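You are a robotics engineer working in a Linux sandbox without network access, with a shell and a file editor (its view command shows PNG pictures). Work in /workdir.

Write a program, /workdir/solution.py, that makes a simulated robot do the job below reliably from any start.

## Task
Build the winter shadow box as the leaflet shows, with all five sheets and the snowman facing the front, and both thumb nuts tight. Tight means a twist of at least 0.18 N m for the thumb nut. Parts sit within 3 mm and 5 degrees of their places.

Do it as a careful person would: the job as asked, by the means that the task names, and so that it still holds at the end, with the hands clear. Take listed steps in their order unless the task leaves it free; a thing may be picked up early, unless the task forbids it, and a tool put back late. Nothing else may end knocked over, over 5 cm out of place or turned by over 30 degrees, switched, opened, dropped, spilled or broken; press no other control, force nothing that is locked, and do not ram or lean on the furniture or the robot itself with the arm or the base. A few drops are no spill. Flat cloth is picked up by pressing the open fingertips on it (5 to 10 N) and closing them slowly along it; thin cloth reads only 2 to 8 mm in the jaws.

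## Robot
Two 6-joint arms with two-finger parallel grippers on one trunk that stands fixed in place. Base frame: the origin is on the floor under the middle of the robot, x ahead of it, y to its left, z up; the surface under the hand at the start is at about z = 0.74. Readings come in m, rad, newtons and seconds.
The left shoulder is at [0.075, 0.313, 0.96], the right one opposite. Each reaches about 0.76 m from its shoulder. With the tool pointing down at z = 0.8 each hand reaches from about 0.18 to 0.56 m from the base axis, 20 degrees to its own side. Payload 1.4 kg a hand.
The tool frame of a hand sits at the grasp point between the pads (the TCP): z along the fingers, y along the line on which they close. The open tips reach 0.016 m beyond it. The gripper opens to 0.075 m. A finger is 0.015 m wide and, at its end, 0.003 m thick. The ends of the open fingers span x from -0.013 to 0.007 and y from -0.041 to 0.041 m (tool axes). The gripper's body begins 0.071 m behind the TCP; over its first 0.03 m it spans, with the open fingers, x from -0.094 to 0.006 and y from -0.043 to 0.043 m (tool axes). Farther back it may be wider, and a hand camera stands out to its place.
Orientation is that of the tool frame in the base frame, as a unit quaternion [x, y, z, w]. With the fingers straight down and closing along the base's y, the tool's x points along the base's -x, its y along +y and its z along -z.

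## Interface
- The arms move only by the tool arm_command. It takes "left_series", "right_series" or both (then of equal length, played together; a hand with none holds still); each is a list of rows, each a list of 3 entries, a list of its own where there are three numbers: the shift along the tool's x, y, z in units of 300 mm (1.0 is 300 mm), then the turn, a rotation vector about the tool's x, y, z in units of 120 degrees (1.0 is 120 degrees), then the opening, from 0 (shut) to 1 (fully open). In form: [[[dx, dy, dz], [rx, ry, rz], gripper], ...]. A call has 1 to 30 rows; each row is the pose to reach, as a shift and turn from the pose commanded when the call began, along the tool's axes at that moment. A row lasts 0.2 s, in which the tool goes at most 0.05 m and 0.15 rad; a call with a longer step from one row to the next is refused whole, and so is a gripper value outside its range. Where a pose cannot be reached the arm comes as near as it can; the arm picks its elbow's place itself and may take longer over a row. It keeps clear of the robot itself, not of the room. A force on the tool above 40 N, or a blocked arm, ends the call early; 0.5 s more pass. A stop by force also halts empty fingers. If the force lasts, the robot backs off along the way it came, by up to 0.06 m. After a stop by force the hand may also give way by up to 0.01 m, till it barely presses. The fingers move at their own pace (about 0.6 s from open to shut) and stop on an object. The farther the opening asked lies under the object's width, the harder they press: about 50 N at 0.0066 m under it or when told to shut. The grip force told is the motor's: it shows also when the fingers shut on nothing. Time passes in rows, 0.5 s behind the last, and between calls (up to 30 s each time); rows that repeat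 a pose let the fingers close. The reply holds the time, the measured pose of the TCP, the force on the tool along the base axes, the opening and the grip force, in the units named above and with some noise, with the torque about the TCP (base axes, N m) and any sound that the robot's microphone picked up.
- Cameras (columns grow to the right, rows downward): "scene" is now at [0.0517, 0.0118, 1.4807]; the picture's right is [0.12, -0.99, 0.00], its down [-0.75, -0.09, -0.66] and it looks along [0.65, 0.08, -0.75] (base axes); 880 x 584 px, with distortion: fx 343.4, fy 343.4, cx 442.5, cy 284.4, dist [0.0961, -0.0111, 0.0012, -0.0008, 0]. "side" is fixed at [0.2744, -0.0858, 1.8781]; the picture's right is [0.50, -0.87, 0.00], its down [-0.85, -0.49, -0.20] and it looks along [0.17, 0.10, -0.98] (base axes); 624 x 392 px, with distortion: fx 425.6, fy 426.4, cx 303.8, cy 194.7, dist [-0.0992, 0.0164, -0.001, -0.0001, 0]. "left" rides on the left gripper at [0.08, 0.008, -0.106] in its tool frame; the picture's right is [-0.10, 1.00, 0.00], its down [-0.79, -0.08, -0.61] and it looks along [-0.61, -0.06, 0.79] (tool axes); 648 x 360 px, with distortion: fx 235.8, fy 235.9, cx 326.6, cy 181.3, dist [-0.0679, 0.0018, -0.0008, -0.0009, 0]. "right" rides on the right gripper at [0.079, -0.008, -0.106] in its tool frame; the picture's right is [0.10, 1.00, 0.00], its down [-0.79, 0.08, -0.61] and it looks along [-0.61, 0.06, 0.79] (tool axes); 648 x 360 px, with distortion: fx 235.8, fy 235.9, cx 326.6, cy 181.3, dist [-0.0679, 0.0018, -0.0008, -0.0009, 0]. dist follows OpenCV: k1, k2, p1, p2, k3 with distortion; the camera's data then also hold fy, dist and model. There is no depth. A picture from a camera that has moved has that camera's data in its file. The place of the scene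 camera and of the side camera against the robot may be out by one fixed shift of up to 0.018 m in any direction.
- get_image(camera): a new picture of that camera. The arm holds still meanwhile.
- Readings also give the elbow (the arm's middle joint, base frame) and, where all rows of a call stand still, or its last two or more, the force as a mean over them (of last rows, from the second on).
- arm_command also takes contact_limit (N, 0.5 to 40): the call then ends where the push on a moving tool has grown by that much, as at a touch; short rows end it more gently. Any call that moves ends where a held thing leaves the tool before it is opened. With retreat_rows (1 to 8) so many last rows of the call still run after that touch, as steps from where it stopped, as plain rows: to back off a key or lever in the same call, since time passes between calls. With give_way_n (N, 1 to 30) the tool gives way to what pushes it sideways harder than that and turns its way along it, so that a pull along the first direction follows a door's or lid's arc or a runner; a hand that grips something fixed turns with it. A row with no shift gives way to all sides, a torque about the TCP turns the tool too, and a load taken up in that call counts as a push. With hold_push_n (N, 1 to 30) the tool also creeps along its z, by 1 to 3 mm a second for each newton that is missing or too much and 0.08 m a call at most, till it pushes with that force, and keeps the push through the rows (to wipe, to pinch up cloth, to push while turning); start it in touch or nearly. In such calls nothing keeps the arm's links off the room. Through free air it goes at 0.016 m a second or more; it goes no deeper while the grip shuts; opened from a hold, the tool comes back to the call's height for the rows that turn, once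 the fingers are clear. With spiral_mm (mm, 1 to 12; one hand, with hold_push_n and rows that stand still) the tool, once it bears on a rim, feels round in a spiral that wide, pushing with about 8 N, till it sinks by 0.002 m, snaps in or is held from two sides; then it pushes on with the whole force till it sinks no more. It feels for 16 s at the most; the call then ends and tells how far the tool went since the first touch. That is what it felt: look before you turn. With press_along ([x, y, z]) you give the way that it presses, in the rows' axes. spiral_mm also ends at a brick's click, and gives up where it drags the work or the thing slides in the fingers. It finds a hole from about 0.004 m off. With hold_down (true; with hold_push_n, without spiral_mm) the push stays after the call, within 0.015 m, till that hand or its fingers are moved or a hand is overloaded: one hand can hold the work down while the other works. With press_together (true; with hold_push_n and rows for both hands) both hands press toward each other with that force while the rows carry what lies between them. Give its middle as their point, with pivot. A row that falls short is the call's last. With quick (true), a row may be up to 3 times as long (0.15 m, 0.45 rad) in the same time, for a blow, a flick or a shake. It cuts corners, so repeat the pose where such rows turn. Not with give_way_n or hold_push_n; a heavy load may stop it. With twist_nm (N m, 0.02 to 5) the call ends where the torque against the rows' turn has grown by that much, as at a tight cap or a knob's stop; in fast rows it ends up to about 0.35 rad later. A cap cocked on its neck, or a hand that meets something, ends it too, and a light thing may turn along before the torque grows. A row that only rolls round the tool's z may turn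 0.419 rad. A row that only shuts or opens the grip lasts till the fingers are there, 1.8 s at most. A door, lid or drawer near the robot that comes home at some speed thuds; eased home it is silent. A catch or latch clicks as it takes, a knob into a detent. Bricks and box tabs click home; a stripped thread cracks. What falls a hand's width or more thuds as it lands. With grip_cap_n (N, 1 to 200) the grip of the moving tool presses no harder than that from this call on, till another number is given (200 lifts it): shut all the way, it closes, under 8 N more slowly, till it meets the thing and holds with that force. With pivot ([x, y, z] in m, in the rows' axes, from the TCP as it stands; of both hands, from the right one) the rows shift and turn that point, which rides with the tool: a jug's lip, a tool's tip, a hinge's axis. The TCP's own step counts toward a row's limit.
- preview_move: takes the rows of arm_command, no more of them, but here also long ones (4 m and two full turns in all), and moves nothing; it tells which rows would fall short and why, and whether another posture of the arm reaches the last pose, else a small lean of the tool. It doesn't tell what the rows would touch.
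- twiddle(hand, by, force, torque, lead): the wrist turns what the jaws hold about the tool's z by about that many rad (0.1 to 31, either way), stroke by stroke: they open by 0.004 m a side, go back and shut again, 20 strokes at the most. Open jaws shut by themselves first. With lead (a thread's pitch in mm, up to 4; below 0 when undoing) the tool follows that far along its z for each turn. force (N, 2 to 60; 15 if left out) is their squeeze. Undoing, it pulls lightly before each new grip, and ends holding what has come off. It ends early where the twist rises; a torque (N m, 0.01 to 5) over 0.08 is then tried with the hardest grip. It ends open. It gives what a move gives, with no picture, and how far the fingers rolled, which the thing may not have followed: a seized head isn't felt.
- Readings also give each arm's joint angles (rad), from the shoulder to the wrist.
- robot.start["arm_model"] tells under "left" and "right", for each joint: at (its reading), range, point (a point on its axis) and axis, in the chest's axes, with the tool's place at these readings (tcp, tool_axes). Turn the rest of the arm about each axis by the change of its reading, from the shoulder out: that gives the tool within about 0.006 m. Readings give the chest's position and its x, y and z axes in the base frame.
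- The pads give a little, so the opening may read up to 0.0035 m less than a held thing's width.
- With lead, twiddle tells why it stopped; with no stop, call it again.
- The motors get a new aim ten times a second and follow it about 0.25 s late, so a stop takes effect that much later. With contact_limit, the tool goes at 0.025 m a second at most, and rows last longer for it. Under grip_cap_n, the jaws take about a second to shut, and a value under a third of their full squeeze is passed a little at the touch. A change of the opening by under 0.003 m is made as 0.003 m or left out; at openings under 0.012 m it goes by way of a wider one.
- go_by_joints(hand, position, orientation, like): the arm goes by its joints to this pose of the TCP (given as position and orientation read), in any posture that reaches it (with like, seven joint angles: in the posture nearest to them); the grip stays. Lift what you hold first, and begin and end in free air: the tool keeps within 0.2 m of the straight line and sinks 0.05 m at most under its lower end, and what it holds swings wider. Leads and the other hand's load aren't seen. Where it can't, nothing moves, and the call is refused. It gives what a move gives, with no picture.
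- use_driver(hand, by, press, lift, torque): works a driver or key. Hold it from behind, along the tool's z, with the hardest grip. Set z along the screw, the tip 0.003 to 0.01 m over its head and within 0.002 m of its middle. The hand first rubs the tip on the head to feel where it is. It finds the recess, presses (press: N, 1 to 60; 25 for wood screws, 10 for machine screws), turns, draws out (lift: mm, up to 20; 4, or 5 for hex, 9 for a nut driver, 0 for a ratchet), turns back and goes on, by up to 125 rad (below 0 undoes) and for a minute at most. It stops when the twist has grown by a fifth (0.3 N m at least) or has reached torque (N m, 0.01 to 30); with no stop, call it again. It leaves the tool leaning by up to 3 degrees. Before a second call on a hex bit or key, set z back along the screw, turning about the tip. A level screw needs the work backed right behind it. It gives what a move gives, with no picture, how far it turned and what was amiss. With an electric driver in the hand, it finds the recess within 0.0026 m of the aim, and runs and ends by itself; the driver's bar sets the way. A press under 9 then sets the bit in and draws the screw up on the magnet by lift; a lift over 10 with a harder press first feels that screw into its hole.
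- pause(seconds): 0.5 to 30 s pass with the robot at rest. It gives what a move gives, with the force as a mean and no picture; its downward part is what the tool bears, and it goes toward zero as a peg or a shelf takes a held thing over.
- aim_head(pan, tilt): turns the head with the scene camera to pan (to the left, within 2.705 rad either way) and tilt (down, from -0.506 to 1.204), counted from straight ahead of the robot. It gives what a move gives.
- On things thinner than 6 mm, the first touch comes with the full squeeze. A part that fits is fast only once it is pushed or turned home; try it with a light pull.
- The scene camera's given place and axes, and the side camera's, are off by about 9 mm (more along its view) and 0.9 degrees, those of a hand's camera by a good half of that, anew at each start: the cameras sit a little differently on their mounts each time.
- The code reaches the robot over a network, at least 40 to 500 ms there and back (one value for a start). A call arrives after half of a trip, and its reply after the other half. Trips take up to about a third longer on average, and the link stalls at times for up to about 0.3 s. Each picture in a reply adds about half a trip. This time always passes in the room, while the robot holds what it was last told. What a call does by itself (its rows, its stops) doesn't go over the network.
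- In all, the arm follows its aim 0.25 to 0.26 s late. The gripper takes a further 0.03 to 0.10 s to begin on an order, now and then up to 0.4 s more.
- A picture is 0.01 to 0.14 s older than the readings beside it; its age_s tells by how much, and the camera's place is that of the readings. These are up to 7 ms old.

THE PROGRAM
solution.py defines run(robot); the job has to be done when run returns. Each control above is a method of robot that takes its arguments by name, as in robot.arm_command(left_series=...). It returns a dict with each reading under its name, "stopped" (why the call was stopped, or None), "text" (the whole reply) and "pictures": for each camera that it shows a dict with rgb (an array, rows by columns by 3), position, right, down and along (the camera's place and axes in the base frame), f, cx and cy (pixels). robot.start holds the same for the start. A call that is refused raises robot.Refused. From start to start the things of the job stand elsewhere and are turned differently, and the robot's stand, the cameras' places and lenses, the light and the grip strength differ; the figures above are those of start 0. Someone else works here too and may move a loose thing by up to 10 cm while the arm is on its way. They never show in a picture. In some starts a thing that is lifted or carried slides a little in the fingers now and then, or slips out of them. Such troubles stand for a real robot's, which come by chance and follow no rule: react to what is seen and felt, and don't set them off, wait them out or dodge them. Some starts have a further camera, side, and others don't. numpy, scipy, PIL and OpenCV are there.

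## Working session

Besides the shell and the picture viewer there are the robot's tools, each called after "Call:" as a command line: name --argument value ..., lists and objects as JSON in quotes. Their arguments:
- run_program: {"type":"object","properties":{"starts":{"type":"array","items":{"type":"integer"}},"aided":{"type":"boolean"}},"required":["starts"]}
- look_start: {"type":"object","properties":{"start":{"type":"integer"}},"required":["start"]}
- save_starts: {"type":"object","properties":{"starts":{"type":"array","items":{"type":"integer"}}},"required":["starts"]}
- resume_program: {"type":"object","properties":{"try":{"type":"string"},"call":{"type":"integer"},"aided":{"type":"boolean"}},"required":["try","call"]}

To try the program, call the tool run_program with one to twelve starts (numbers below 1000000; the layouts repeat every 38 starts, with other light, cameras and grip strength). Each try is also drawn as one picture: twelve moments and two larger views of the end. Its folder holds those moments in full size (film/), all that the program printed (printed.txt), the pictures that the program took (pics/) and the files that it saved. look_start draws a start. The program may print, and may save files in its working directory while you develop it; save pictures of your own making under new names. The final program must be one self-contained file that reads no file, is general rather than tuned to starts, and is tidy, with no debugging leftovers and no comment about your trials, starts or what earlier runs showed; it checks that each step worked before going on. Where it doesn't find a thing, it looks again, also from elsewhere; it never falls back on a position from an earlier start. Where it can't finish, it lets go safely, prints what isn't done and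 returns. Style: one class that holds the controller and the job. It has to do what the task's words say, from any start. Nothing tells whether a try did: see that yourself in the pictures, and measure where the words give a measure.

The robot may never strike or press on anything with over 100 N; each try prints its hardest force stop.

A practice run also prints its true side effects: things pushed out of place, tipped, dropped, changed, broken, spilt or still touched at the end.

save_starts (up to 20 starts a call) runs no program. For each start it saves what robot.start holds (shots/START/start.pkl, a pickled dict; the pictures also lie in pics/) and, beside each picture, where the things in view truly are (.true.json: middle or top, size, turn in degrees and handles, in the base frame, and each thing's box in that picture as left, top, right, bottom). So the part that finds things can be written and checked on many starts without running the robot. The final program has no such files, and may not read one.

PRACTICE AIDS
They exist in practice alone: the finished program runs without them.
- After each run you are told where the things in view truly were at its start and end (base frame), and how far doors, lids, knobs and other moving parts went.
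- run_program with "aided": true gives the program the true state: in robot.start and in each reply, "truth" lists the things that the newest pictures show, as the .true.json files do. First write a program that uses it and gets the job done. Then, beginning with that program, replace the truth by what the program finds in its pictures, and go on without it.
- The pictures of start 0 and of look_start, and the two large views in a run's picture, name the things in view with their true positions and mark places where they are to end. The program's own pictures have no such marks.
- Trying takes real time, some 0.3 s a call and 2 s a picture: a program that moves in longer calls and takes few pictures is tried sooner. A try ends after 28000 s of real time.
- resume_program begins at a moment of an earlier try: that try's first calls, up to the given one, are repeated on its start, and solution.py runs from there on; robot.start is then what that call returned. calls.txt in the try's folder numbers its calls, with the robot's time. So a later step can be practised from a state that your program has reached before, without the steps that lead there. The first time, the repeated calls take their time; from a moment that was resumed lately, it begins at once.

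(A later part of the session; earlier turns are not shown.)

Call:
resume_program --try "018_start0" --call 305 --aided true

```text
start 0: the program ran to its end; ended at 551 s after 3 calls; force stops 0; side effects: none; picture: runs/019_start0/film.png
truly, at the start (base frame, m): night sky sheet middle [0.532, 0.273, 0.799], turned -90.0 degrees; village sheet middle [0.667, 0.273, 0.799], turned -90.0 degrees; fir wood sheet middle [0.487, 0.273, 0.799], turned -90.0 degrees; snowdrift sheet middle [0.622, 0.273, 0.799], turned -90.0 degrees; front arch sheet middle [0.577, 0.273, 0.799], turned -90.0 degrees; shadow box roof middle [0.635, -0.19, 0.764], turned -90.0 degrees; wooden snowman figure middle [0.534, -0.317, 0.778], turned -35.0 degrees; wooden fir figure middle [0.481, -0.225, 0.779], turned 16.0 degrees; thumb nut middle [0.517, -0.089, 0.755], turned -142.0 degrees; thumb nut middle [0.473, -0.147, 0.755], turned -92.0 degrees
truly, at the end (base frame, m): night sky sheet middle [0.446, 0.039, 0.811], turned -90.0 degrees; village sheet middle [0.426, 0.039, 0.811], turned -90.0 degrees; fir wood sheet middle [0.406, 0.04, 0.811], turned -90.0 degrees; snowdrift sheet middle [0.386, 0.04, 0.811], turned -90.0 degrees; front arch sheet middle [0.366, 0.04, 0.811], turned -90.0 degrees; shadow box roof middle [0.405, 0.039, 0.877], turned -90.0 degrees; wooden snowman figure middle [0.332, 0.079, 0.79], turned -90.0 degrees; wooden fir figure middle [0.332, -0.004, 0.791], turned 88.0 degrees; thumb nut middle [0.343, -0.086, 0.755], turned -142.0 degrees; thumb nut middle [0.299, -0.144, 0.755], turned -92.0 degrees; shadow box frame middle [0.386, 0.04, 0.815], turned -90.0 degrees; shadow box board middle [0.401, 0.04, 0.751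], turned -90.0 degrees
[308 p0] DBG sight right 0.0 0.85 156 [-0.5  1.2 -0.5 -1.6 -2.8  1.6]
DBG refit second nut 0.86 65 [ 1.2  1.1 -1.3] TRUE [-1.6 -0.6  0.8] yaw 128 vs 7.7 tilt 0 vs 0
Traceback (most recent call last):
  File "solution.py", line 1798, in run
    try: body(b)
         ~~~~^^^
  File "solution.py", line 1811, in body
    plan=b.bring(name,SEATS[name],.035); hand=plan.hand
  File "solution.py", line 1620, in bring
    plan = self.fetch(name, make_plan)
  File "solution.py", line 1512, in fetch
    raise Trouble(f"no hand can carry the {name} from where it is")
<run_path>.Trouble: no hand can carry the second nut from where it is


=== end call 308 clock 551.4 cpu 85
```

```bash
cd /workdir && cat > t36.py <<'E'
from lib import *
np.set_printoptions(precision=2)
b=from_state('018_start0',305); np.set_printoptions(precision=2)
for wx in (.385,.36):
 for fy in (-.062,-.012,.038,.088,.138):
  for sy in (.0783,-.0783):
    y=fy+sy; h='left' if y>0 else 'right'; s=SIDE[h]; p=np.array([wx+.02,y]); az=math.atan2(y-s*.3,wx+.02-.06)
    out=f'{wx} {fy} {y:.3f} {h} r={math.hypot(y-s*.3,wx-.04):.3f}'
    for z in (.14,.155,.175):
        out+=' | '+' '.join('%3.0f'%(100*b.reserve(h,pose((*p,.74+z),aim(az+r*DEG))@pose(-PINCH))) for r in(-90,-45,0,45,90))
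    print(out)
E
python3 t36.py
```

```text
Traceback (most recent call last):
  File "/workdir/t36.py", line 10, in <module>
    out+=' | '+' '.join('%3.0f'%(100*b.reserve(h,pose((*p,.74+z),aim(az+r*DEG))@pose(-PINCH))) for r in(-90,-45,0,45,90))
               ~~~~~~~~^^^^^^^^^^^^^^^^^^^^^^^^^^^^^^^^^^^^^^^^^^^^^^^^^^^^^^^^^^^^^^^^^^^^^^^^^^^^^^^^^^^^^^^^^^^^^^^^^^
  File "/workdir/t36.py", line 10, in <genexpr>
    out+=' | '+' '.join('%3.0f'%(100*b.reserve(h,pose((*p,.74+z),aim(az+r*DEG))@pose(-PINCH))) for r in(-90,-45,0,45,90))
                                                                                      ^^^^^
NameError: name 'PINCH' is not defined
```

```bash
cd /workdir && sed -i '3a from lib import *\nnp.set_printoptions(precision=2)' t36.py && python3 t36.py
```

```text
0.385 -0.062 0.016 left r=0.447 |  33  22  16  22  34 |  28  16   9  16  28 |  20   6  -3   7  20
0.385 -0.062 -0.140 right r=0.380 |  41  35  32  35  41 |  35  29  26  29  36 |  28  22  19  22  28
0.385 -0.012 0.066 left r=0.417 |  42  34  30  34  42 |  36  28  24  28  37 |  29  20  16  21  29
0.385 -0.012 -0.090 right r=0.404 |  36  28  25  29  36 |  31  23  19  23  31 |  23  15  12  16  24
0.385 0.038 0.116 left r=0.391 |  48  41  38  41  48 |  42  36  33  36  42 |  35  28  25  28  35
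0.385 0.038 -0.040 right r=0.432 |  29  19  14  19  29 |  24  13   8  13  24 |  16   5  -2   5  16
0.385 0.088 0.166 left r=0.370 |  51  46  44  46  51 |  46  41  38  41  46 |  38  33  31  33  39
0.385 0.088 0.010 left r=0.451 |  32  20  13  20  32 |  26  13   5  14  27 |  18   3  -9   4  19
0.385 0.138 0.216 left r=0.355 |  54  49  47  49  54 |  48  44  41  44  48 |  41  36  34  36  41
0.385 0.138 0.060 left r=0.420 |  41  32  28  33  41 |  35  27  23  27  36 |  28  19  14  19  28
0.36 -0.062 0.016 left r=0.428 |  39  30  25  30  39 |  33  24  19  24  34 |  26  16  11  16  26
0.36 -0.062 -0.140 right r=0.358 |  45  39  37  40  45 |  39  34  32  34  39 |  32  27  24  27  32
0.36 -0.012 0.066 left r=0.396 |  46  39  36  40  47 |  41  34  31  34  41 |  33  27  23  27  34
0.36 -0.012 -0.090 right r=0.383 |  40  34  31  34  41 |  35  29  26  29  35 |  28  21  18  22  28
0.36 0.038 0.116 left r=0.369 |  51  46  44  46  52 |  46  41  38  41  46 |  38  33  31  33  39
0.36 0.038 -0.040 right r=0.412 |  34  26  22  26  35 |  29  21  17  21  29 |  21  13   9  13  22
0.36 0.088 0.166 left r=0.347 |  55  50  48  50  54 |  49  45  43  45  49 |  41  37  35  37  42
0.36 0.088 0.010 left r=0.432 |  38  28  23  28  38 |  32  22  17  22  32 |  25  14   8  14  25
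0.36 0.138 0.216 left r=0.331 |  57  53  51  53  55 |  51  47  46  47  51 |  43  40  38  40  43
0.36 0.138 0.060 left r=0.400 |  45  38  35  39  46 |  40  33  30  33  40 |  33  25  22  26  33
```

```bash
cd /workdir && cat > t37.py <<'E'
from lib import *
import sys
from_pic('018_start0',1)
from lib import *
acc={}
for run,ks in (('018_start0',range(1,37)),('019_start0',[0])):
  for k in ks:
    b,v=from_pic(run,k)
    if v.camera=='scene': continue
    fr=[t for t in b.robot.truth if 'box frame' in t['name']]
    if not fr: continue
    B=pose((*fr[0]['centre'][:2],.74),rz((fr[0]['yaw']+90)*DEG))
    f=fit_box(v,b.box,b.solids(),.15 if k in(2,3,8,9) else .03)
    if f.match<.75 or f.count<250: continue
    v.pose=B@inv(f.pose)@v.pose; b.state[48:]=*B[:2,3],heading(B)
    for t in b.robot.truth:
        n={'wooden snowman figure':'snowman','wooden fir figure':'fir','thumb nut':NUTS[0]}.get(t['name'])
        if not n or t['tilt']>.5: continue
        p=PARTS[n]; T=pose(np.array(t['centre'])-[0,0,t['size'][2]/2]); d=np.linalg.norm(T[:3,3]-v.pose[:3,3])
        if d>.25: continue
        solids=b.solids(*([n] if n in FIGURES else NUTS))
        g=fit_pose([v],p.outline,T,[.004,.004,.004,.002,.002,1e-4],solids,reaches=(3,2,2,2))
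        if g.count<50 or g.match<.6: continue
        ray=unit(T[:3,3]-v.pose[:3,3]); e=g.pose[:3,3]-T[:3,3]
        print(k,n,round(d,3),g.count,round(g.match,2),'depth %.1f'%(e@ray*1000),e*1000,t['size'])
        # residuals at the laterally fitted, true-depth pose
        T2=pose(T[:3,3]+e-(e@ray)*ray); o=p.outline(apply(inv(T2),v.pose[:3,3])); pts,pix,nr=visible(v,moved(T2,o),solids); off,w=probe(v,pix,nr,2)
        loc=apply(inv(T2),pts); rad=unit(loc*[1,1,0])
        J=np.stack([((project(v,pts+1e-5*a)-pix)*nr).sum(1)*100 for a in(rad,np.array([0,0,1.]))],1)
        acc.setdefault(n,[]).append(np.c_[loc[:,2]*1000,np.hypot(loc[:,0],loc[:,1])*1000,J,off,w])
for n,A in acc.items():
    A=np.vstack(A); print(n)
    cuts={'fir':[-1,.1,6.9,7.1,12.9,13.1,20.6,20.8,27.9,28.1,35.7,35.9,40.9,41.1,50,61],'snowman':[-1,.1,7.1,7.3,30.6,45.8,46,48,48.2,51.1,58.9,60],NUTS[0]:[-1,.1,3.6,3.8,12.9,13.1]}[n]
    for a,c in zip(cuts,cuts[1:]):
      for sel in ([A[:,1]>5,A[:,1]<5] if n==NUTS[0] else [A[:,1]>-1]):
        S=A[(A[:,0]>a)&(A[:,0]<=c)&sel]
        if len(S)<8: continue
        x=np.zeros(2)
        for _ in range(5):
            w=S[:,5]/(1+((S[:,4]-S[:,2:4]@x)/.6)**2); x=np.linalg.solve(S[:,2:4].T@(S[:,2:4]*w[:,None])+np.eye(2)*1.0,S[:,2:4].T@(w*S[:,4]))
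        print('  ',a,c,len(S),'r %.1f'%S[:,1].mean(),'dr,dz',x.round(2).tolist(),'w %.2f'%w.mean())
E
python3 t37.py
```

```text
18 snowman 0.154 114 0.85 depth 0.9 [1.3 0.3 0.2] [0.026, 0.026, 0.059]
18 fir 0.177 126 0.85 depth -3.3 [-1.2 -0.8  3.3] [0.029, 0.029, 0.06]
18 first nut 0.223 66 0.91 depth 2.5 [ 1.2  2.6 -0.1] [0.026, 0.026, 0.013]
19 snowman 0.225 145 0.9 depth -0.5 [ 0.5 -0.1  1. ] [0.026, 0.026, 0.059]
19 fir 0.224 124 0.84 depth -3.3 [-0.8 -0.5  3.3] [0.029, 0.029, 0.06]
21 first nut 0.178 65 0.97 depth 2.9 [ 3.1 -1.1 -0.2] [0.026, 0.026, 0.013]
27 snowman 0.227 145 0.88 depth 0.1 [ 1.5 -1.   0.8] [0.026, 0.026, 0.059]
27 fir 0.226 124 0.83 depth -2.9 [ 0.6 -1.5  3.2] [0.029, 0.029, 0.06]
28 fir 0.233 131 0.85 depth -3.1 [ 1.  -2.2  2.9] [0.029, 0.029, 0.06]
29 fir 0.209 110 0.82 depth -2.1 [ 1.1 -1.6  2.1] [0.029, 0.029, 0.06]
30 snowman 0.155 107 0.76 depth -0.9 [-0.9 -0.5  0.2] [0.026, 0.026, 0.059]
31 snowman 0.226 142 0.89 depth 0.6 [ 0.9 -0.4 -0.1] [0.026, 0.026, 0.059]
32 first nut 0.246 65 0.95 depth 2.6 [ 2.3  1.1 -1.5] [0.026, 0.026, 0.013]
33 fir 0.206 120 0.82 depth -3.9 [ 0.5 -1.5  4.2] [0.029, 0.029, 0.06]
33 first nut 0.228 65 0.95 depth 2.4 [ 1.7  1.  -1.6] [0.026, 0.026, 0.013]
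34 first nut 0.207 65 0.94 depth 2.4 [ 1.8  1.3 -1.3] [0.026, 0.026, 0.013]
35 snowman 0.237 70 0.84 depth 0.3 [0.  0.5 0.2] [0.026, 0.026, 0.059]
36 snowman 0.242 157 0.79 depth -0.6 [-0.3 -0.1  0.5] [0.026, 0.026, 0.059]
36 fir 0.227 123 0.72 depth -0.7 [ 0.2 -0.3  1.1] [0.029, 0.029, 0.06]
snowman
   -1 0.1 74 r 12.6 dr,dz [0.17, 0.45] w 0.76
   0.1 7.1 41 r 12.6 dr,dz [0.38, 0.0] w 0.63
   7.1 7.3 19 r 10.7 dr,dz [-0.18, -0.17] w 0.55
   7.3 30.6 205 r 11.2 dr,dz [0.03, -0.07] w 0.78
   30.6 45.8 113 r 8.5 dr,dz [-0.17, -0.21] w 0.63
   45.8 46 78 r 10.0 dr,dz [-0.08, -0.03] w 0.88
   46 48 12 r 10.0 dr,dz [0.11, 0.0] w 0.91
   48 48.2 127 r 8.4 dr,dz [-0.03, 0.12] w 0.80
   48.2 51.1 104 r 6.9 dr,dz [0.03, 0.09] w 0.66
   51.1 58.9 55 r 6.5 dr,dz [0.16, -0.0] w 0.72
   58.9 60 51 r 6.5 dr,dz [-0.12, -0.04] w 0.80
fir
   -1 0.1 105 r 12.6 dr,dz [0.25, -0.11] w 0.80
   0.1 6.9 44 r 12.6 dr,dz [0.11, 0.0] w 0.69
   6.9 7.1 13 r 10.5 dr,dz [0.22, -0.24] w 0.74
   12.9 13.1 118 r 14.3 dr,dz [-0.01, -0.08] w 0.80
   13.1 20.6 56 r 14.3 dr,dz [0.05, -0.0] w 0.96
   20.6 20.8 50 r 14.3 dr,dz [0.05, 0.46] w 0.90
   20.8 27.9 12 r 12.9 dr,dz [0.37, 0.3] w 0.92
   27.9 28.1 93 r 11.1 dr,dz [0.33, 0.4] w 0.74
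   28.1 35.7 53 r 11.1 dr,dz [0.3, -0.0] w 0.73
   35.7 35.9 49 r 11.1 dr,dz [0.25, 0.41] w 0.89
   35.9 40.9 8 r 9.8 dr,dz [0.42, 0.37] w 0.97
   40.9 41.1 130 r 7.5 dr,dz [-0.04, 1.16] w 0.26
   41.1 50 65 r 6.0 dr,dz [0.33, 0.14] w 0.82
   50 61 61 r 2.0 dr,dz [0.44, 0.19] w 0.88
first nut
   -1 0.1 10 r 6.0 dr,dz [0.37, 0.03] w 0.57
   3.6 3.8 76 r 12.7 dr,dz [-0.19, 0.19] w 0.89
   3.8 12.9 50 r 12.7 dr,dz [-0.02, -0.0] w 0.94
   12.9 13.1 160 r 12.7 dr,dz [-0.21, -0.29] w 0.83
   12.9 13.1 40 r 3.0 dr,dz [-0.16, -0.14] w 0.93
```

```bash
cd /workdir && python3 - <<'E'
from ed import sub
sub('b_model.py','''    [(0, 0, "yellow"), (12.6, 0, "yellow"), (12.6, 7, "yellow"), (3.5, 7, "brown"), (3.5, 13, "green"),
     (14.3, 13, "green"), (14.3, 20.7, "green"), (8.5, 28, "green"), (11.1, 28, "green"), (11.1, 35.8, "green"),
     (6.6, 41, "green"), (8, 41, "green"), (0, 60, "green")],''','''    [(0, 0, "yellow"), (12.8, 0, "yellow"), (12.8, 7, "yellow"), (3.5, 7, "brown"), (3.5, 13, "green"),
     (14.4, 13, "green"), (14.4, 21.1, "green"), (8.9, 28.4, "green"), (11.4, 28.4, "green"), (11.4, 36.2, "green"),
     (6.9, 42, "green"), (8.1, 42, "green"), (0, 61, "green")],''')
sub('b_model.py','''    [(0, 0, "brass"), (6, 0, "brass"), (6, 3.7, "brass"), (12.7, 3.7, "brass"), (12.7, 13, "face"), (3, 13, "hole"),
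     (0, 13, "hole")],''','''    [(0, 0, "brass"), (6.2, 0, "brass"), (6.2, 3.9, "brass"), (12.5, 3.9, "brass"), (12.5, 12.8, "face"),
     (2.9, 12.8, "hole"), (0, 12.8, "hole")],''')
sub('g_find.py','''        self.put(name, fit.pose)
        return True

    def refit_held''','''        self.put(name, self.grounded(part, fit.pose, view.pose[:3, 3]))
        return True

    def grounded(self, part, T, eye):
        """T moved along the line of sight to the nearest height at which the part can rest."""
        heights = np.array([0.0, BOARD_TOP, FLOOR_TOP, WALL_TOP, ROOF_TOP]) + (part.lying[1] if lies(T) and part.lying else 0)
        drop = min(self.table + heights - T[2, 3], key=abs)
        if not lies(T) and part is not SHEET and np.isfinite(self.ground(T[:3, 3], 0.012)) and T[2, 3] < self.table + 0.05:
            drop = self.ground(T[:3, 3]) - T[2, 3]
        sight = apply(T, (0, 0, part.waist)) - eye
        return pose(sight * drop / sight[2]) @ T if abs(drop) < 0.006 else T

    def refit_held''')
s=open('src/g_find.py').read()
a=s.index('        heights = np.array([0.0, BOARD_TOP'); b=s.index('        sight = apply(T, (0, 0, part.waist)) - eye')
s=s[:a]+'''        lift = part.lying[1] if part.lying and lies(T) else 0.0
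        drop = min(self.table + lift + np.array([0, BOARD_TOP, FLOOR_TOP, WALL_TOP, ROOF_TOP]) - T[2, 3], key=abs)
'''+s[b:]
s=s.replace('''return pose(sight * drop / sight[2]) @ T if abs(drop) < 0.006 else T''','''return pose(sight * drop / sight[2]) @ T if abs(drop) < 0.0045 else T''')
open('src/g_find.py','w').write(s)
E
python3 t37.py | head -19 | cut -c1-70; python3 mk.py b2.py 018_start0 305
```

```text
18 snowman 0.154 114 0.85 depth 0.9 [1.3 0.3 0.2] [0.026, 0.026, 0.059
18 fir 0.177 125 0.87 depth -0.4 [0.4 0.6 1.4] [0.029, 0.029, 0.06]
19 snowman 0.225 145 0.9 depth -0.5 [ 0.5 -0.1  1. ] [0.026, 0.026, 0.
19 fir 0.224 118 0.85 depth 0.1 [0.6 0.5 0.4] [0.029, 0.029, 0.06]
21 first nut 0.178 67 0.93 depth 0.3 [ 0.9 -0.4  1. ] [0.026, 0.026, 0
27 snowman 0.227 145 0.88 depth 0.1 [ 1.5 -1.   0.8] [0.026, 0.026, 0.
27 fir 0.226 118 0.85 depth 0.3 [ 2.  -0.5  0.4] [0.029, 0.029, 0.06]
28 fir 0.233 129 0.88 depth 0.1 [1.9 0.2 1. ] [0.029, 0.029, 0.06]
29 fir 0.209 107 0.84 depth 0.7 [2.  0.6 0.7] [0.029, 0.029, 0.06]
30 snowman 0.155 107 0.76 depth -0.9 [-0.9 -0.5  0.2] [0.026, 0.026, 0
31 snowman 0.226 142 0.89 depth 0.6 [ 0.9 -0.4 -0.1] [0.026, 0.026, 0.
32 first nut 0.246 60 0.95 depth 0.4 [1.4 0.1 0.2] [0.026, 0.026, 0.01
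33 fir 0.206 117 0.83 depth -1.0 [ 1.5 -1.1  1.5] [0.029, 0.029, 0.06]
33 first nut 0.228 60 0.97 depth -0.2 [ 0.9 -0.2  0.5] [0.026, 0.026, 
34 first nut 0.207 60 0.97 depth -0.2 [ 0.9 -0.   0.7] [0.026, 0.026, 
35 snowman 0.237 75 0.8 depth 0.5 [-0.   0.8  0. ] [0.026, 0.026, 0.05
36 snowman 0.242 157 0.79 depth -0.5 [-0.2 -0.1  0.4] [0.026, 0.026, 0
36 fir 0.227 101 0.78 depth 2.2 [ 2.1 -0.3 -1.1] [0.029, 0.029, 0.06]
snowman
```

Call:
resume_program --try "018_start0" --call 305 --aided true

```text
start 0: the program ran to its end; ended at 622 s after 32 calls; force stops 0; side effects: scene frame is still touched; scene nut is still touched; picture: runs/020_start0/film.png
truly, at the start (base frame, m): night sky sheet middle [0.532, 0.273, 0.799], turned -90.0 degrees; village sheet middle [0.667, 0.273, 0.799], turned -90.0 degrees; fir wood sheet middle [0.487, 0.273, 0.799], turned -90.0 degrees; snowdrift sheet middle [0.622, 0.273, 0.799], turned -90.0 degrees; front arch sheet middle [0.577, 0.273, 0.799], turned -90.0 degrees; shadow box roof middle [0.635, -0.19, 0.764], turned -90.0 degrees; wooden snowman figure middle [0.534, -0.317, 0.778], turned -35.0 degrees; wooden fir figure middle [0.481, -0.225, 0.779], turned 16.0 degrees; thumb nut middle [0.517, -0.089, 0.755], turned -142.0 degrees; thumb nut middle [0.473, -0.147, 0.755], turned -92.0 degrees
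truly, at the end (base frame, m): fir wood sheet middle [0.408, 0.04, 0.811], turned -90.0 degrees; snowdrift sheet middle [0.387, 0.04, 0.811], turned -90.0 degrees; front arch sheet middle [0.367, 0.04, 0.811], turned -90.0 degrees; shadow box roof middle [0.407, 0.04, 0.877], turned -90.0 degrees; wooden snowman figure middle [0.333, 0.08, 0.79], turned -90.0 degrees; wooden fir figure middle [0.333, -0.004, 0.791], turned 89.0 degrees; thumb nut middle [0.398, -0.039, 0.883], turned -80.0 degrees; thumb nut middle [0.299, -0.144, 0.755], turned -92.0 degrees; shadow box frame middle [0.387, 0.04, 0.815], turned -90.0 degrees; shadow box board middle [0.401, 0.04, 0.751], turned -90.0 degrees
[308 p0] DBG sight right 0.0 0.91 154 [ 0.1  1.1 -0.8 -2.5 -2.2  0.6]
DBG refit second nut 0.92 61 [ 0.9  0.8 -0.6] TRUE [-1.4 -0.3  0.1] yaw 128 vs 7.7 tilt 0 vs 0
DBG plan second nut 1.31 right 0.044 [ 20.  -78.3 131. ] yaw -75 pitch 0 yaw -63 pitch 0
[312 p1] DBG refit second nut 0.92 60 [ 0.4 -0.6 -0.1] TRUE [-1.4  0.5 -0.4] yaw 128 vs 7.7 tilt 0 vs 0
[314 p2] DBG refit second nut 0.88 60 [ 0.8 -1.  -0.7] TRUE [-2.1  1.5  0.2] yaw 128 vs 7.7 tilt 0 vs 0
DBG at grasp [-1.9  0.2  0.3 -0.  -2.7 -2.1]
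DBG gripped 0.0249 [-2.3 -0.3  0.8  0.1 -1.8 -2.5]
[319 p3] DBG held second nut 0.97 36 [-1.1  0.2  1.  -1.1 -2.7  0.4] TRUE [-1.3  0.3  0.4] yaw 140 vs 20.1 tilt 0 vs 0
DBG sight right 0.0 0.75 143 [-1.2  0.8 -0.1 10.6  2.3  3.5]
DBG hover [-2.7 -0.5 11.8 -2.8 13.3  6.5]

=== hover call 325 clock 588.1 cpu 6
DBG lowered [-1.2 -0.   7.8  0.2  3.4  1.5]
[327 p4] [([0.402, -0.038, 0.887], -130.0, 0), ([0.299, -0.144, 0.755], -92.0, 0), ([0.386, 0.04, 0.815], -90.0, 0)]
[328 p5] 
=== lowered call 328 clock 589.7 cpu 6
[] the grip shut on nothing 617.2 0.0182 [0.3, 0.3, 1.2] [-0.03, 0.05, 0.01] [0.527, 0.621, 0.0, 1.358, 1.218, 1.534, 1.922]
  tool vs stud [   3.1   -4.2  -13.3   25.2   16.3 1365.7]
[330 p6] [([0.398, -0.039, 0.883], -80.0, 88), ([0.299, -0.144, 0.755], -92.0, 0), ([0.387, 0.04, 0.815], -90.0, 0)]
[331 p7] [] the jaws are shut, and hold nothing 619.6 0.0182 [0.4, 1.0, 1.3] [-0.03, 0.03, 0.0] [0.527, 0.621, 0.0, 1.36, 1.218, 1.534, 1.922]
  tool vs stud [   3.2   -4.3  -13.3   25.1   16.3 1365.7]
[333 p8] [([0.398, -0.039, 0.883], -80.0, 88), ([0.299, -0.144, 0.755], -92.0, 0), ([0.387, 0.04, 0.815], -90.0, 0)]
[334 p9] [] the jaws are shut, and hold nothing 621.9 0.0182 [0.9, 0.0, 1.1] [-0.01, 0.02, 0.02] [0.527, 0.621, 0.0, 1.36, 1.218, 1.534, 1.922]
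  tool vs stud [   3.2   -4.3  -13.3   25.1   16.3 1365.7]
[336 p10] [([0.398, -0.039, 0.883], -80.0, 88), ([0.299, -0.144, 0.755], -92.0, 0), ([0.387, 0.04, 0.815], -90.0, 0)]
[337 p11] 
=== end call 337 clock 621.9 cpu 7
```

```bash
cd /workdir && cat > t38.py <<'E'
from lib import *
import sys
ims=[]
for k in eval(sys.argv[2]):
    b,v=from_pic(sys.argv[1],k); S=6; im=cv2.resize(v.rgb,None,fx=S,fy=S,interpolation=cv2.INTER_CUBIC)
    n=NUTS[int(sys.argv[3]) if len(sys.argv)>3 else 1]; T=b.where(n); st=b.box@pose((*STUDS[NUTS.index(n)],0))
    draw(v,apply(T,NUT.outline(apply(inv(T),v.pose[:3,3]))[:,:3]),S,(255,0,0),im); draw(v,apply(st,STUD.outline(apply(inv(st),v.pose[:3,3]))[:,:3]),S,(0,0,255),im)
    u=((project(v,apply(st,[[0,0,.145]]))[0])*S).astype(int); im=cv2.copyMakeBorder(im,350,350,300,300,0); ims.append(im[u[1]:u[1]+700,u[0]:u[0]+600])
save('a',grid(ims,3))
E
python3 t38.py 020_start0 "[3,5,7]"; python3 t33.py 020_start0 "range(8,30)"
```

```text
8 right [344.6 -93.5 795.9] moved [ -4. -85. -22. 104.   2.  -1.] lag [ -6. -24. -16.   8.   9. -14.] [0.49, 0.5, 1.98, 0.69, 1.55, 1.84] [-1.0, 0.7, -1.8]
9 right [406.5 -44.7 922.2] moved [  29.  153. -788.  636.    1. -197.] lag [  9.  14. -14.   8.  -1. -11.] [0.52, 0.65, 1.19, 1.33, 1.55, 1.64] [-4.6, -2.8, -2.7]
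10 right [405.5 -41.8 902.1] moved [  5.   4.  73. -82.  -4.   9.] lag [  6.  15.  14. -11. -14.  10.] [0.53, 0.66, 1.27, 1.25, 1.54, 1.65] [0.8, 0.1, 1.1]
11 right [405.  -43.5 900.1] moved [1. 4. 0. 4. 8. 1.] lag [ 5. 12. 13.  6.  4.  8.] [0.53, 0.66, 1.27, 1.25, 1.55, 1.65] [0.5, -1.0, 2.4]
12 right [403.3 -43.2 899.4] moved [-0.  0.  4.  1. -7.  1.] lag [  5.  12.   9. -18.  10.   7.] [0.53, 0.66, 1.27, 1.25, 1.54, 1.65] [0.3, -0.6, 0.2]
13 right [404.2 -42.7 897.6] moved [-0.  5. -0. -5. -0.  0.] lag [  5.   7.   9. -19.   9.   7.] [0.53, 0.66, 1.27, 1.25, 1.54, 1.65] [-2.0, -2.4, -0.3]
14 right [407.2 -43.6 901.2] moved [ -6.  -1. -13.   5.  -1.  -8.] lag [ -3.  -4.  21. -15. -12. -11.] [0.52, 0.66, 1.26, 1.25, 1.54, 1.65] [1.3, 1.0, 0.1]
15 right [403.7 -45.3 900.2] moved [-0. -0.  5. 10. -2. -4.] lag [ -2.  -3.  16.   5. -10.  -7.] [0.52, 0.66, 1.26, 1.26, 1.54, 1.64] [0.0, 0.2, 0.2]
16 right [404.9 -44.2 896.9] moved [  0.  -5.  22. -29.  -1.   5.] lag [ -0.  -8.  25. -25.  -4.  13.] [0.52, 0.66, 1.29, 1.23, 1.54, 1.65] [4.0, 1.5, 4.3]
```

View /workdir/v/a.png

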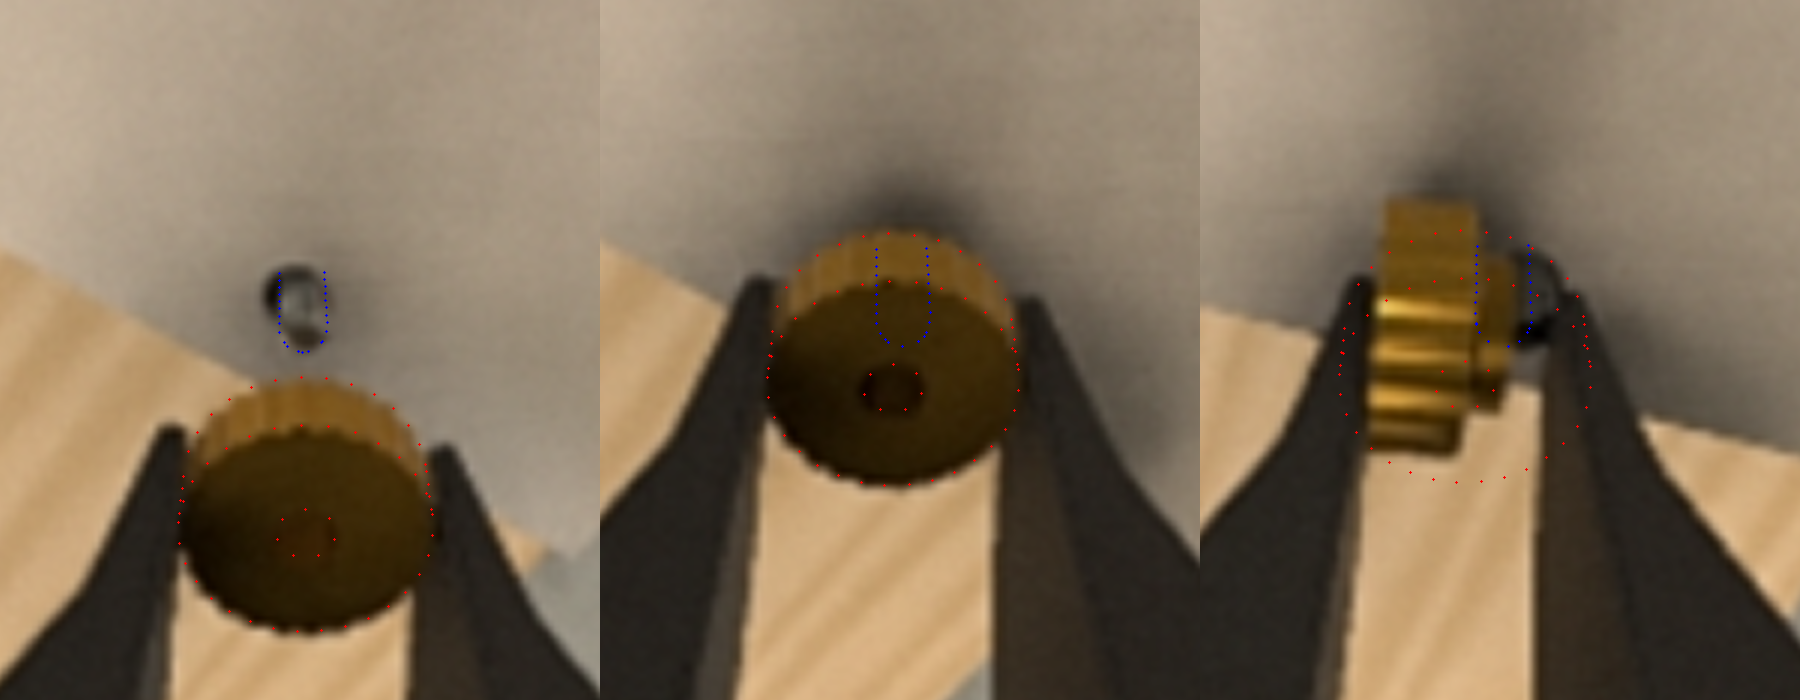

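```bash
cd /workdir && cat > b2.py <<'E'
def say(b,r=None,tag=''):
    r=r or b.reading
    print(tag,[l for l in r['text'].split('\n') if l.split(':')[0] not in r], r['stopped'], r['clock'], r['right_opening'], r['right_ft_force'], r['right_ft_torque'], 'q5',r['right_joint angles'][-1])
    print('     nut vs seat', untwist(inv(b.box@SEATS[NUTS[1]][0])@b.where(NUTS[1]))*1000)
def nuts(b):
    b.snap('right'); print([(t['centre'],t['yaw'],t['tilt']) for t in b.robot.truth if t['centre'][2]>.8 and ('nut' in t['name'] or 'frame' in t['name'])])
def roll(b,hand,a,force):
    T=b.tool(hand)@pose(PINCH); way=[T@pose(R=rz(x))@pose(-PINCH) for x in np.linspace(0,a,2+int(abs(a)/.1))]; way+=way[-1:]
    b.drive({hand:[b.solve(hand,X) for X in way]},{hand:[np.array([0,0,-force])]*len(way)})
def body(b):
    hand='right'; b.grip(hand,0,45); say(b)
    r=b.robot.arm_command(right_series=[[[0,0,0],[0,0,0],0]]*3,hold_push_n=5,spiral_mm=5); b.note(r); say(b,r,'spiral'); nuts(b)
    b.regain(hand); say(b,tag='regain')
    for a in (-1.5,-1.5): roll(b,hand,a,4); say(b,tag='back'); nuts(b)
    b.mark('back')
    for a in (1,1,1): roll(b,hand,a,4); say(b,tag='on'); nuts(b)
    b.mark('on')
    b.straight(hand,b.tool(hand),force=[0,0,6]); say(b,tag='pull'); nuts(b)
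E
python3 mk.py b2.py 020_start0 328
```

```text
(no output)
```

Call:
resume_program --try "020_start0" --call 328 --aided true

```text
start 0: the program ran to its end; ended at 630 s after 16 calls; force stops 0; side effects: scene nut is still touched; picture: runs/021_start0/film.png
truly, at the start (base frame, m): night sky sheet middle [0.532, 0.273, 0.799], turned -90.0 degrees; village sheet middle [0.667, 0.273, 0.799], turned -90.0 degrees; fir wood sheet middle [0.487, 0.273, 0.799], turned -90.0 degrees; snowdrift sheet middle [0.622, 0.273, 0.799], turned -90.0 degrees; front arch sheet middle [0.577, 0.273, 0.799], turned -90.0 degrees; shadow box roof middle [0.635, -0.19, 0.764], turned -90.0 degrees; wooden snowman figure middle [0.534, -0.317, 0.778], turned -35.0 degrees; wooden fir figure middle [0.481, -0.225, 0.779], turned 16.0 degrees; thumb nut middle [0.517, -0.089, 0.755], turned -142.0 degrees; thumb nut middle [0.473, -0.147, 0.755], turned -92.0 degrees
truly, at the end (base frame, m): fir wood sheet middle [0.407, 0.04, 0.811], turned -90.0 degrees; snowdrift sheet middle [0.386, 0.04, 0.811], turned -90.0 degrees; front arch sheet middle [0.366, 0.04, 0.811], turned -90.0 degrees; shadow box roof middle [0.405, 0.039, 0.877], turned -90.0 degrees; wooden snowman figure middle [0.332, 0.08, 0.79], turned -90.0 degrees; wooden fir figure middle [0.332, -0.004, 0.791], turned 88.0 degrees; thumb nut middle [0.401, -0.037, 0.9], turned -130.0 degrees; thumb nut middle [0.299, -0.144, 0.755], turned -92.0 degrees; shadow box frame middle [0.386, 0.04, 0.815], turned -90.0 degrees; shadow box board middle [0.401, 0.04, 0.751], turned -90.0 degrees
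 [] None 591.3 0.0241 [3.3, 2.0, 3.2] [-0.08, 0.0, 0.05] q5 1.649
     nut vs seat [ -1.2  -0.5   7.6   0.2   4.  350.4]
spiral [] None 608.6 0.0241 [1.9, 0.3, 6.4] [-0.01, -0.07, 0.0] q5 1.655
     nut vs seat [ -2.3   1.4   7.   52.  -45.  339.1]
[331 p0] [([0.403, -0.038, 0.887], -131.0, 4), ([0.386, 0.04, 0.815], -90.0, 0)]
regain [] None 609.5 0.0241 [-0.9, 1.4, 2.7] [-0.02, -0.04, 0.01] q5 1.656
     nut vs seat [ -1.9   2.    7.6  56.7 -45.5 336.8]
back [] None 613.9 0.0241 [-5.7, -3.1, 2.6] [0.05, -0.04, -0.05] q5 0.236
     nut vs seat [  -2.5   -0.9    8.1    6.   -82.1 1834.6]
[334 p1] [([0.401, -0.042, 0.887], -45.0, 4), ([0.386, 0.04, 0.815], -90.0, 0)]
back [] None 618.4 0.0241 [2.6, 2.5, 4.2] [0.03, -0.02, -0.04] q5 -1.148
     nut vs seat [   -1.2    -4.6     7.4    59.     65.5 -2949. ]
[336 p2] [([0.404, -0.046, 0.887], 41.0, 4), ([0.386, 0.04, 0.815], -90.0, 0)]

=== back call 336 clock 618.4 cpu 0
on [] None 621.9 0.0241 [-3.0, -2.2, 2.9] [-0.01, 0.02, 0.02] q5 -0.227
     nut vs seat [  -2.5   -4.4    7.7   -9.4  -76.2 2339.5]
[338 p3] [([0.401, -0.045, 0.887], -16.0, 4), ([0.386, 0.04, 0.815], -90.0, 0)]
on [] None 625.2 0.0241 [3.1, 2.5, 4.5] [0.0, -0.08, 0.05] q5 0.674
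     nut vs seat [  -4.    -3.1    7.3   34.1  -58.1 1349. ]
[340 p4] [([0.399, -0.042, 0.887], -73.0, 4), ([0.386, 0.04, 0.815], -90.0, 0)]
on [] None 628.5 0.0241 [3.0, 3.3, 3.2] [0.0, -0.06, 0.03] q5 1.623
     nut vs seat [ -4.4  -1.9   7.2  57.4 -31.9 362.4]
[342 p5] [([0.399, -0.039, 0.887], -130.0, 4), ([0.386, 0.04, 0.815], -90.0, 0)]

=== on call 342 clock 628.5 cpu 0
pull [] None 630.0 0.0241 [1.3, 1.4, -1.0] [-0.04, -0.02, -0.02] q5 1.63
     nut vs seat [ -2.1   1.7  20.9  86.5 -60.2 354. ]
[344 p6] [([0.401, -0.037, 0.899], -130.0, 6), ([0.386, 0.04, 0.815], -90.0, 0)]

=== end call 344 clock 630.0 cpu 0
```

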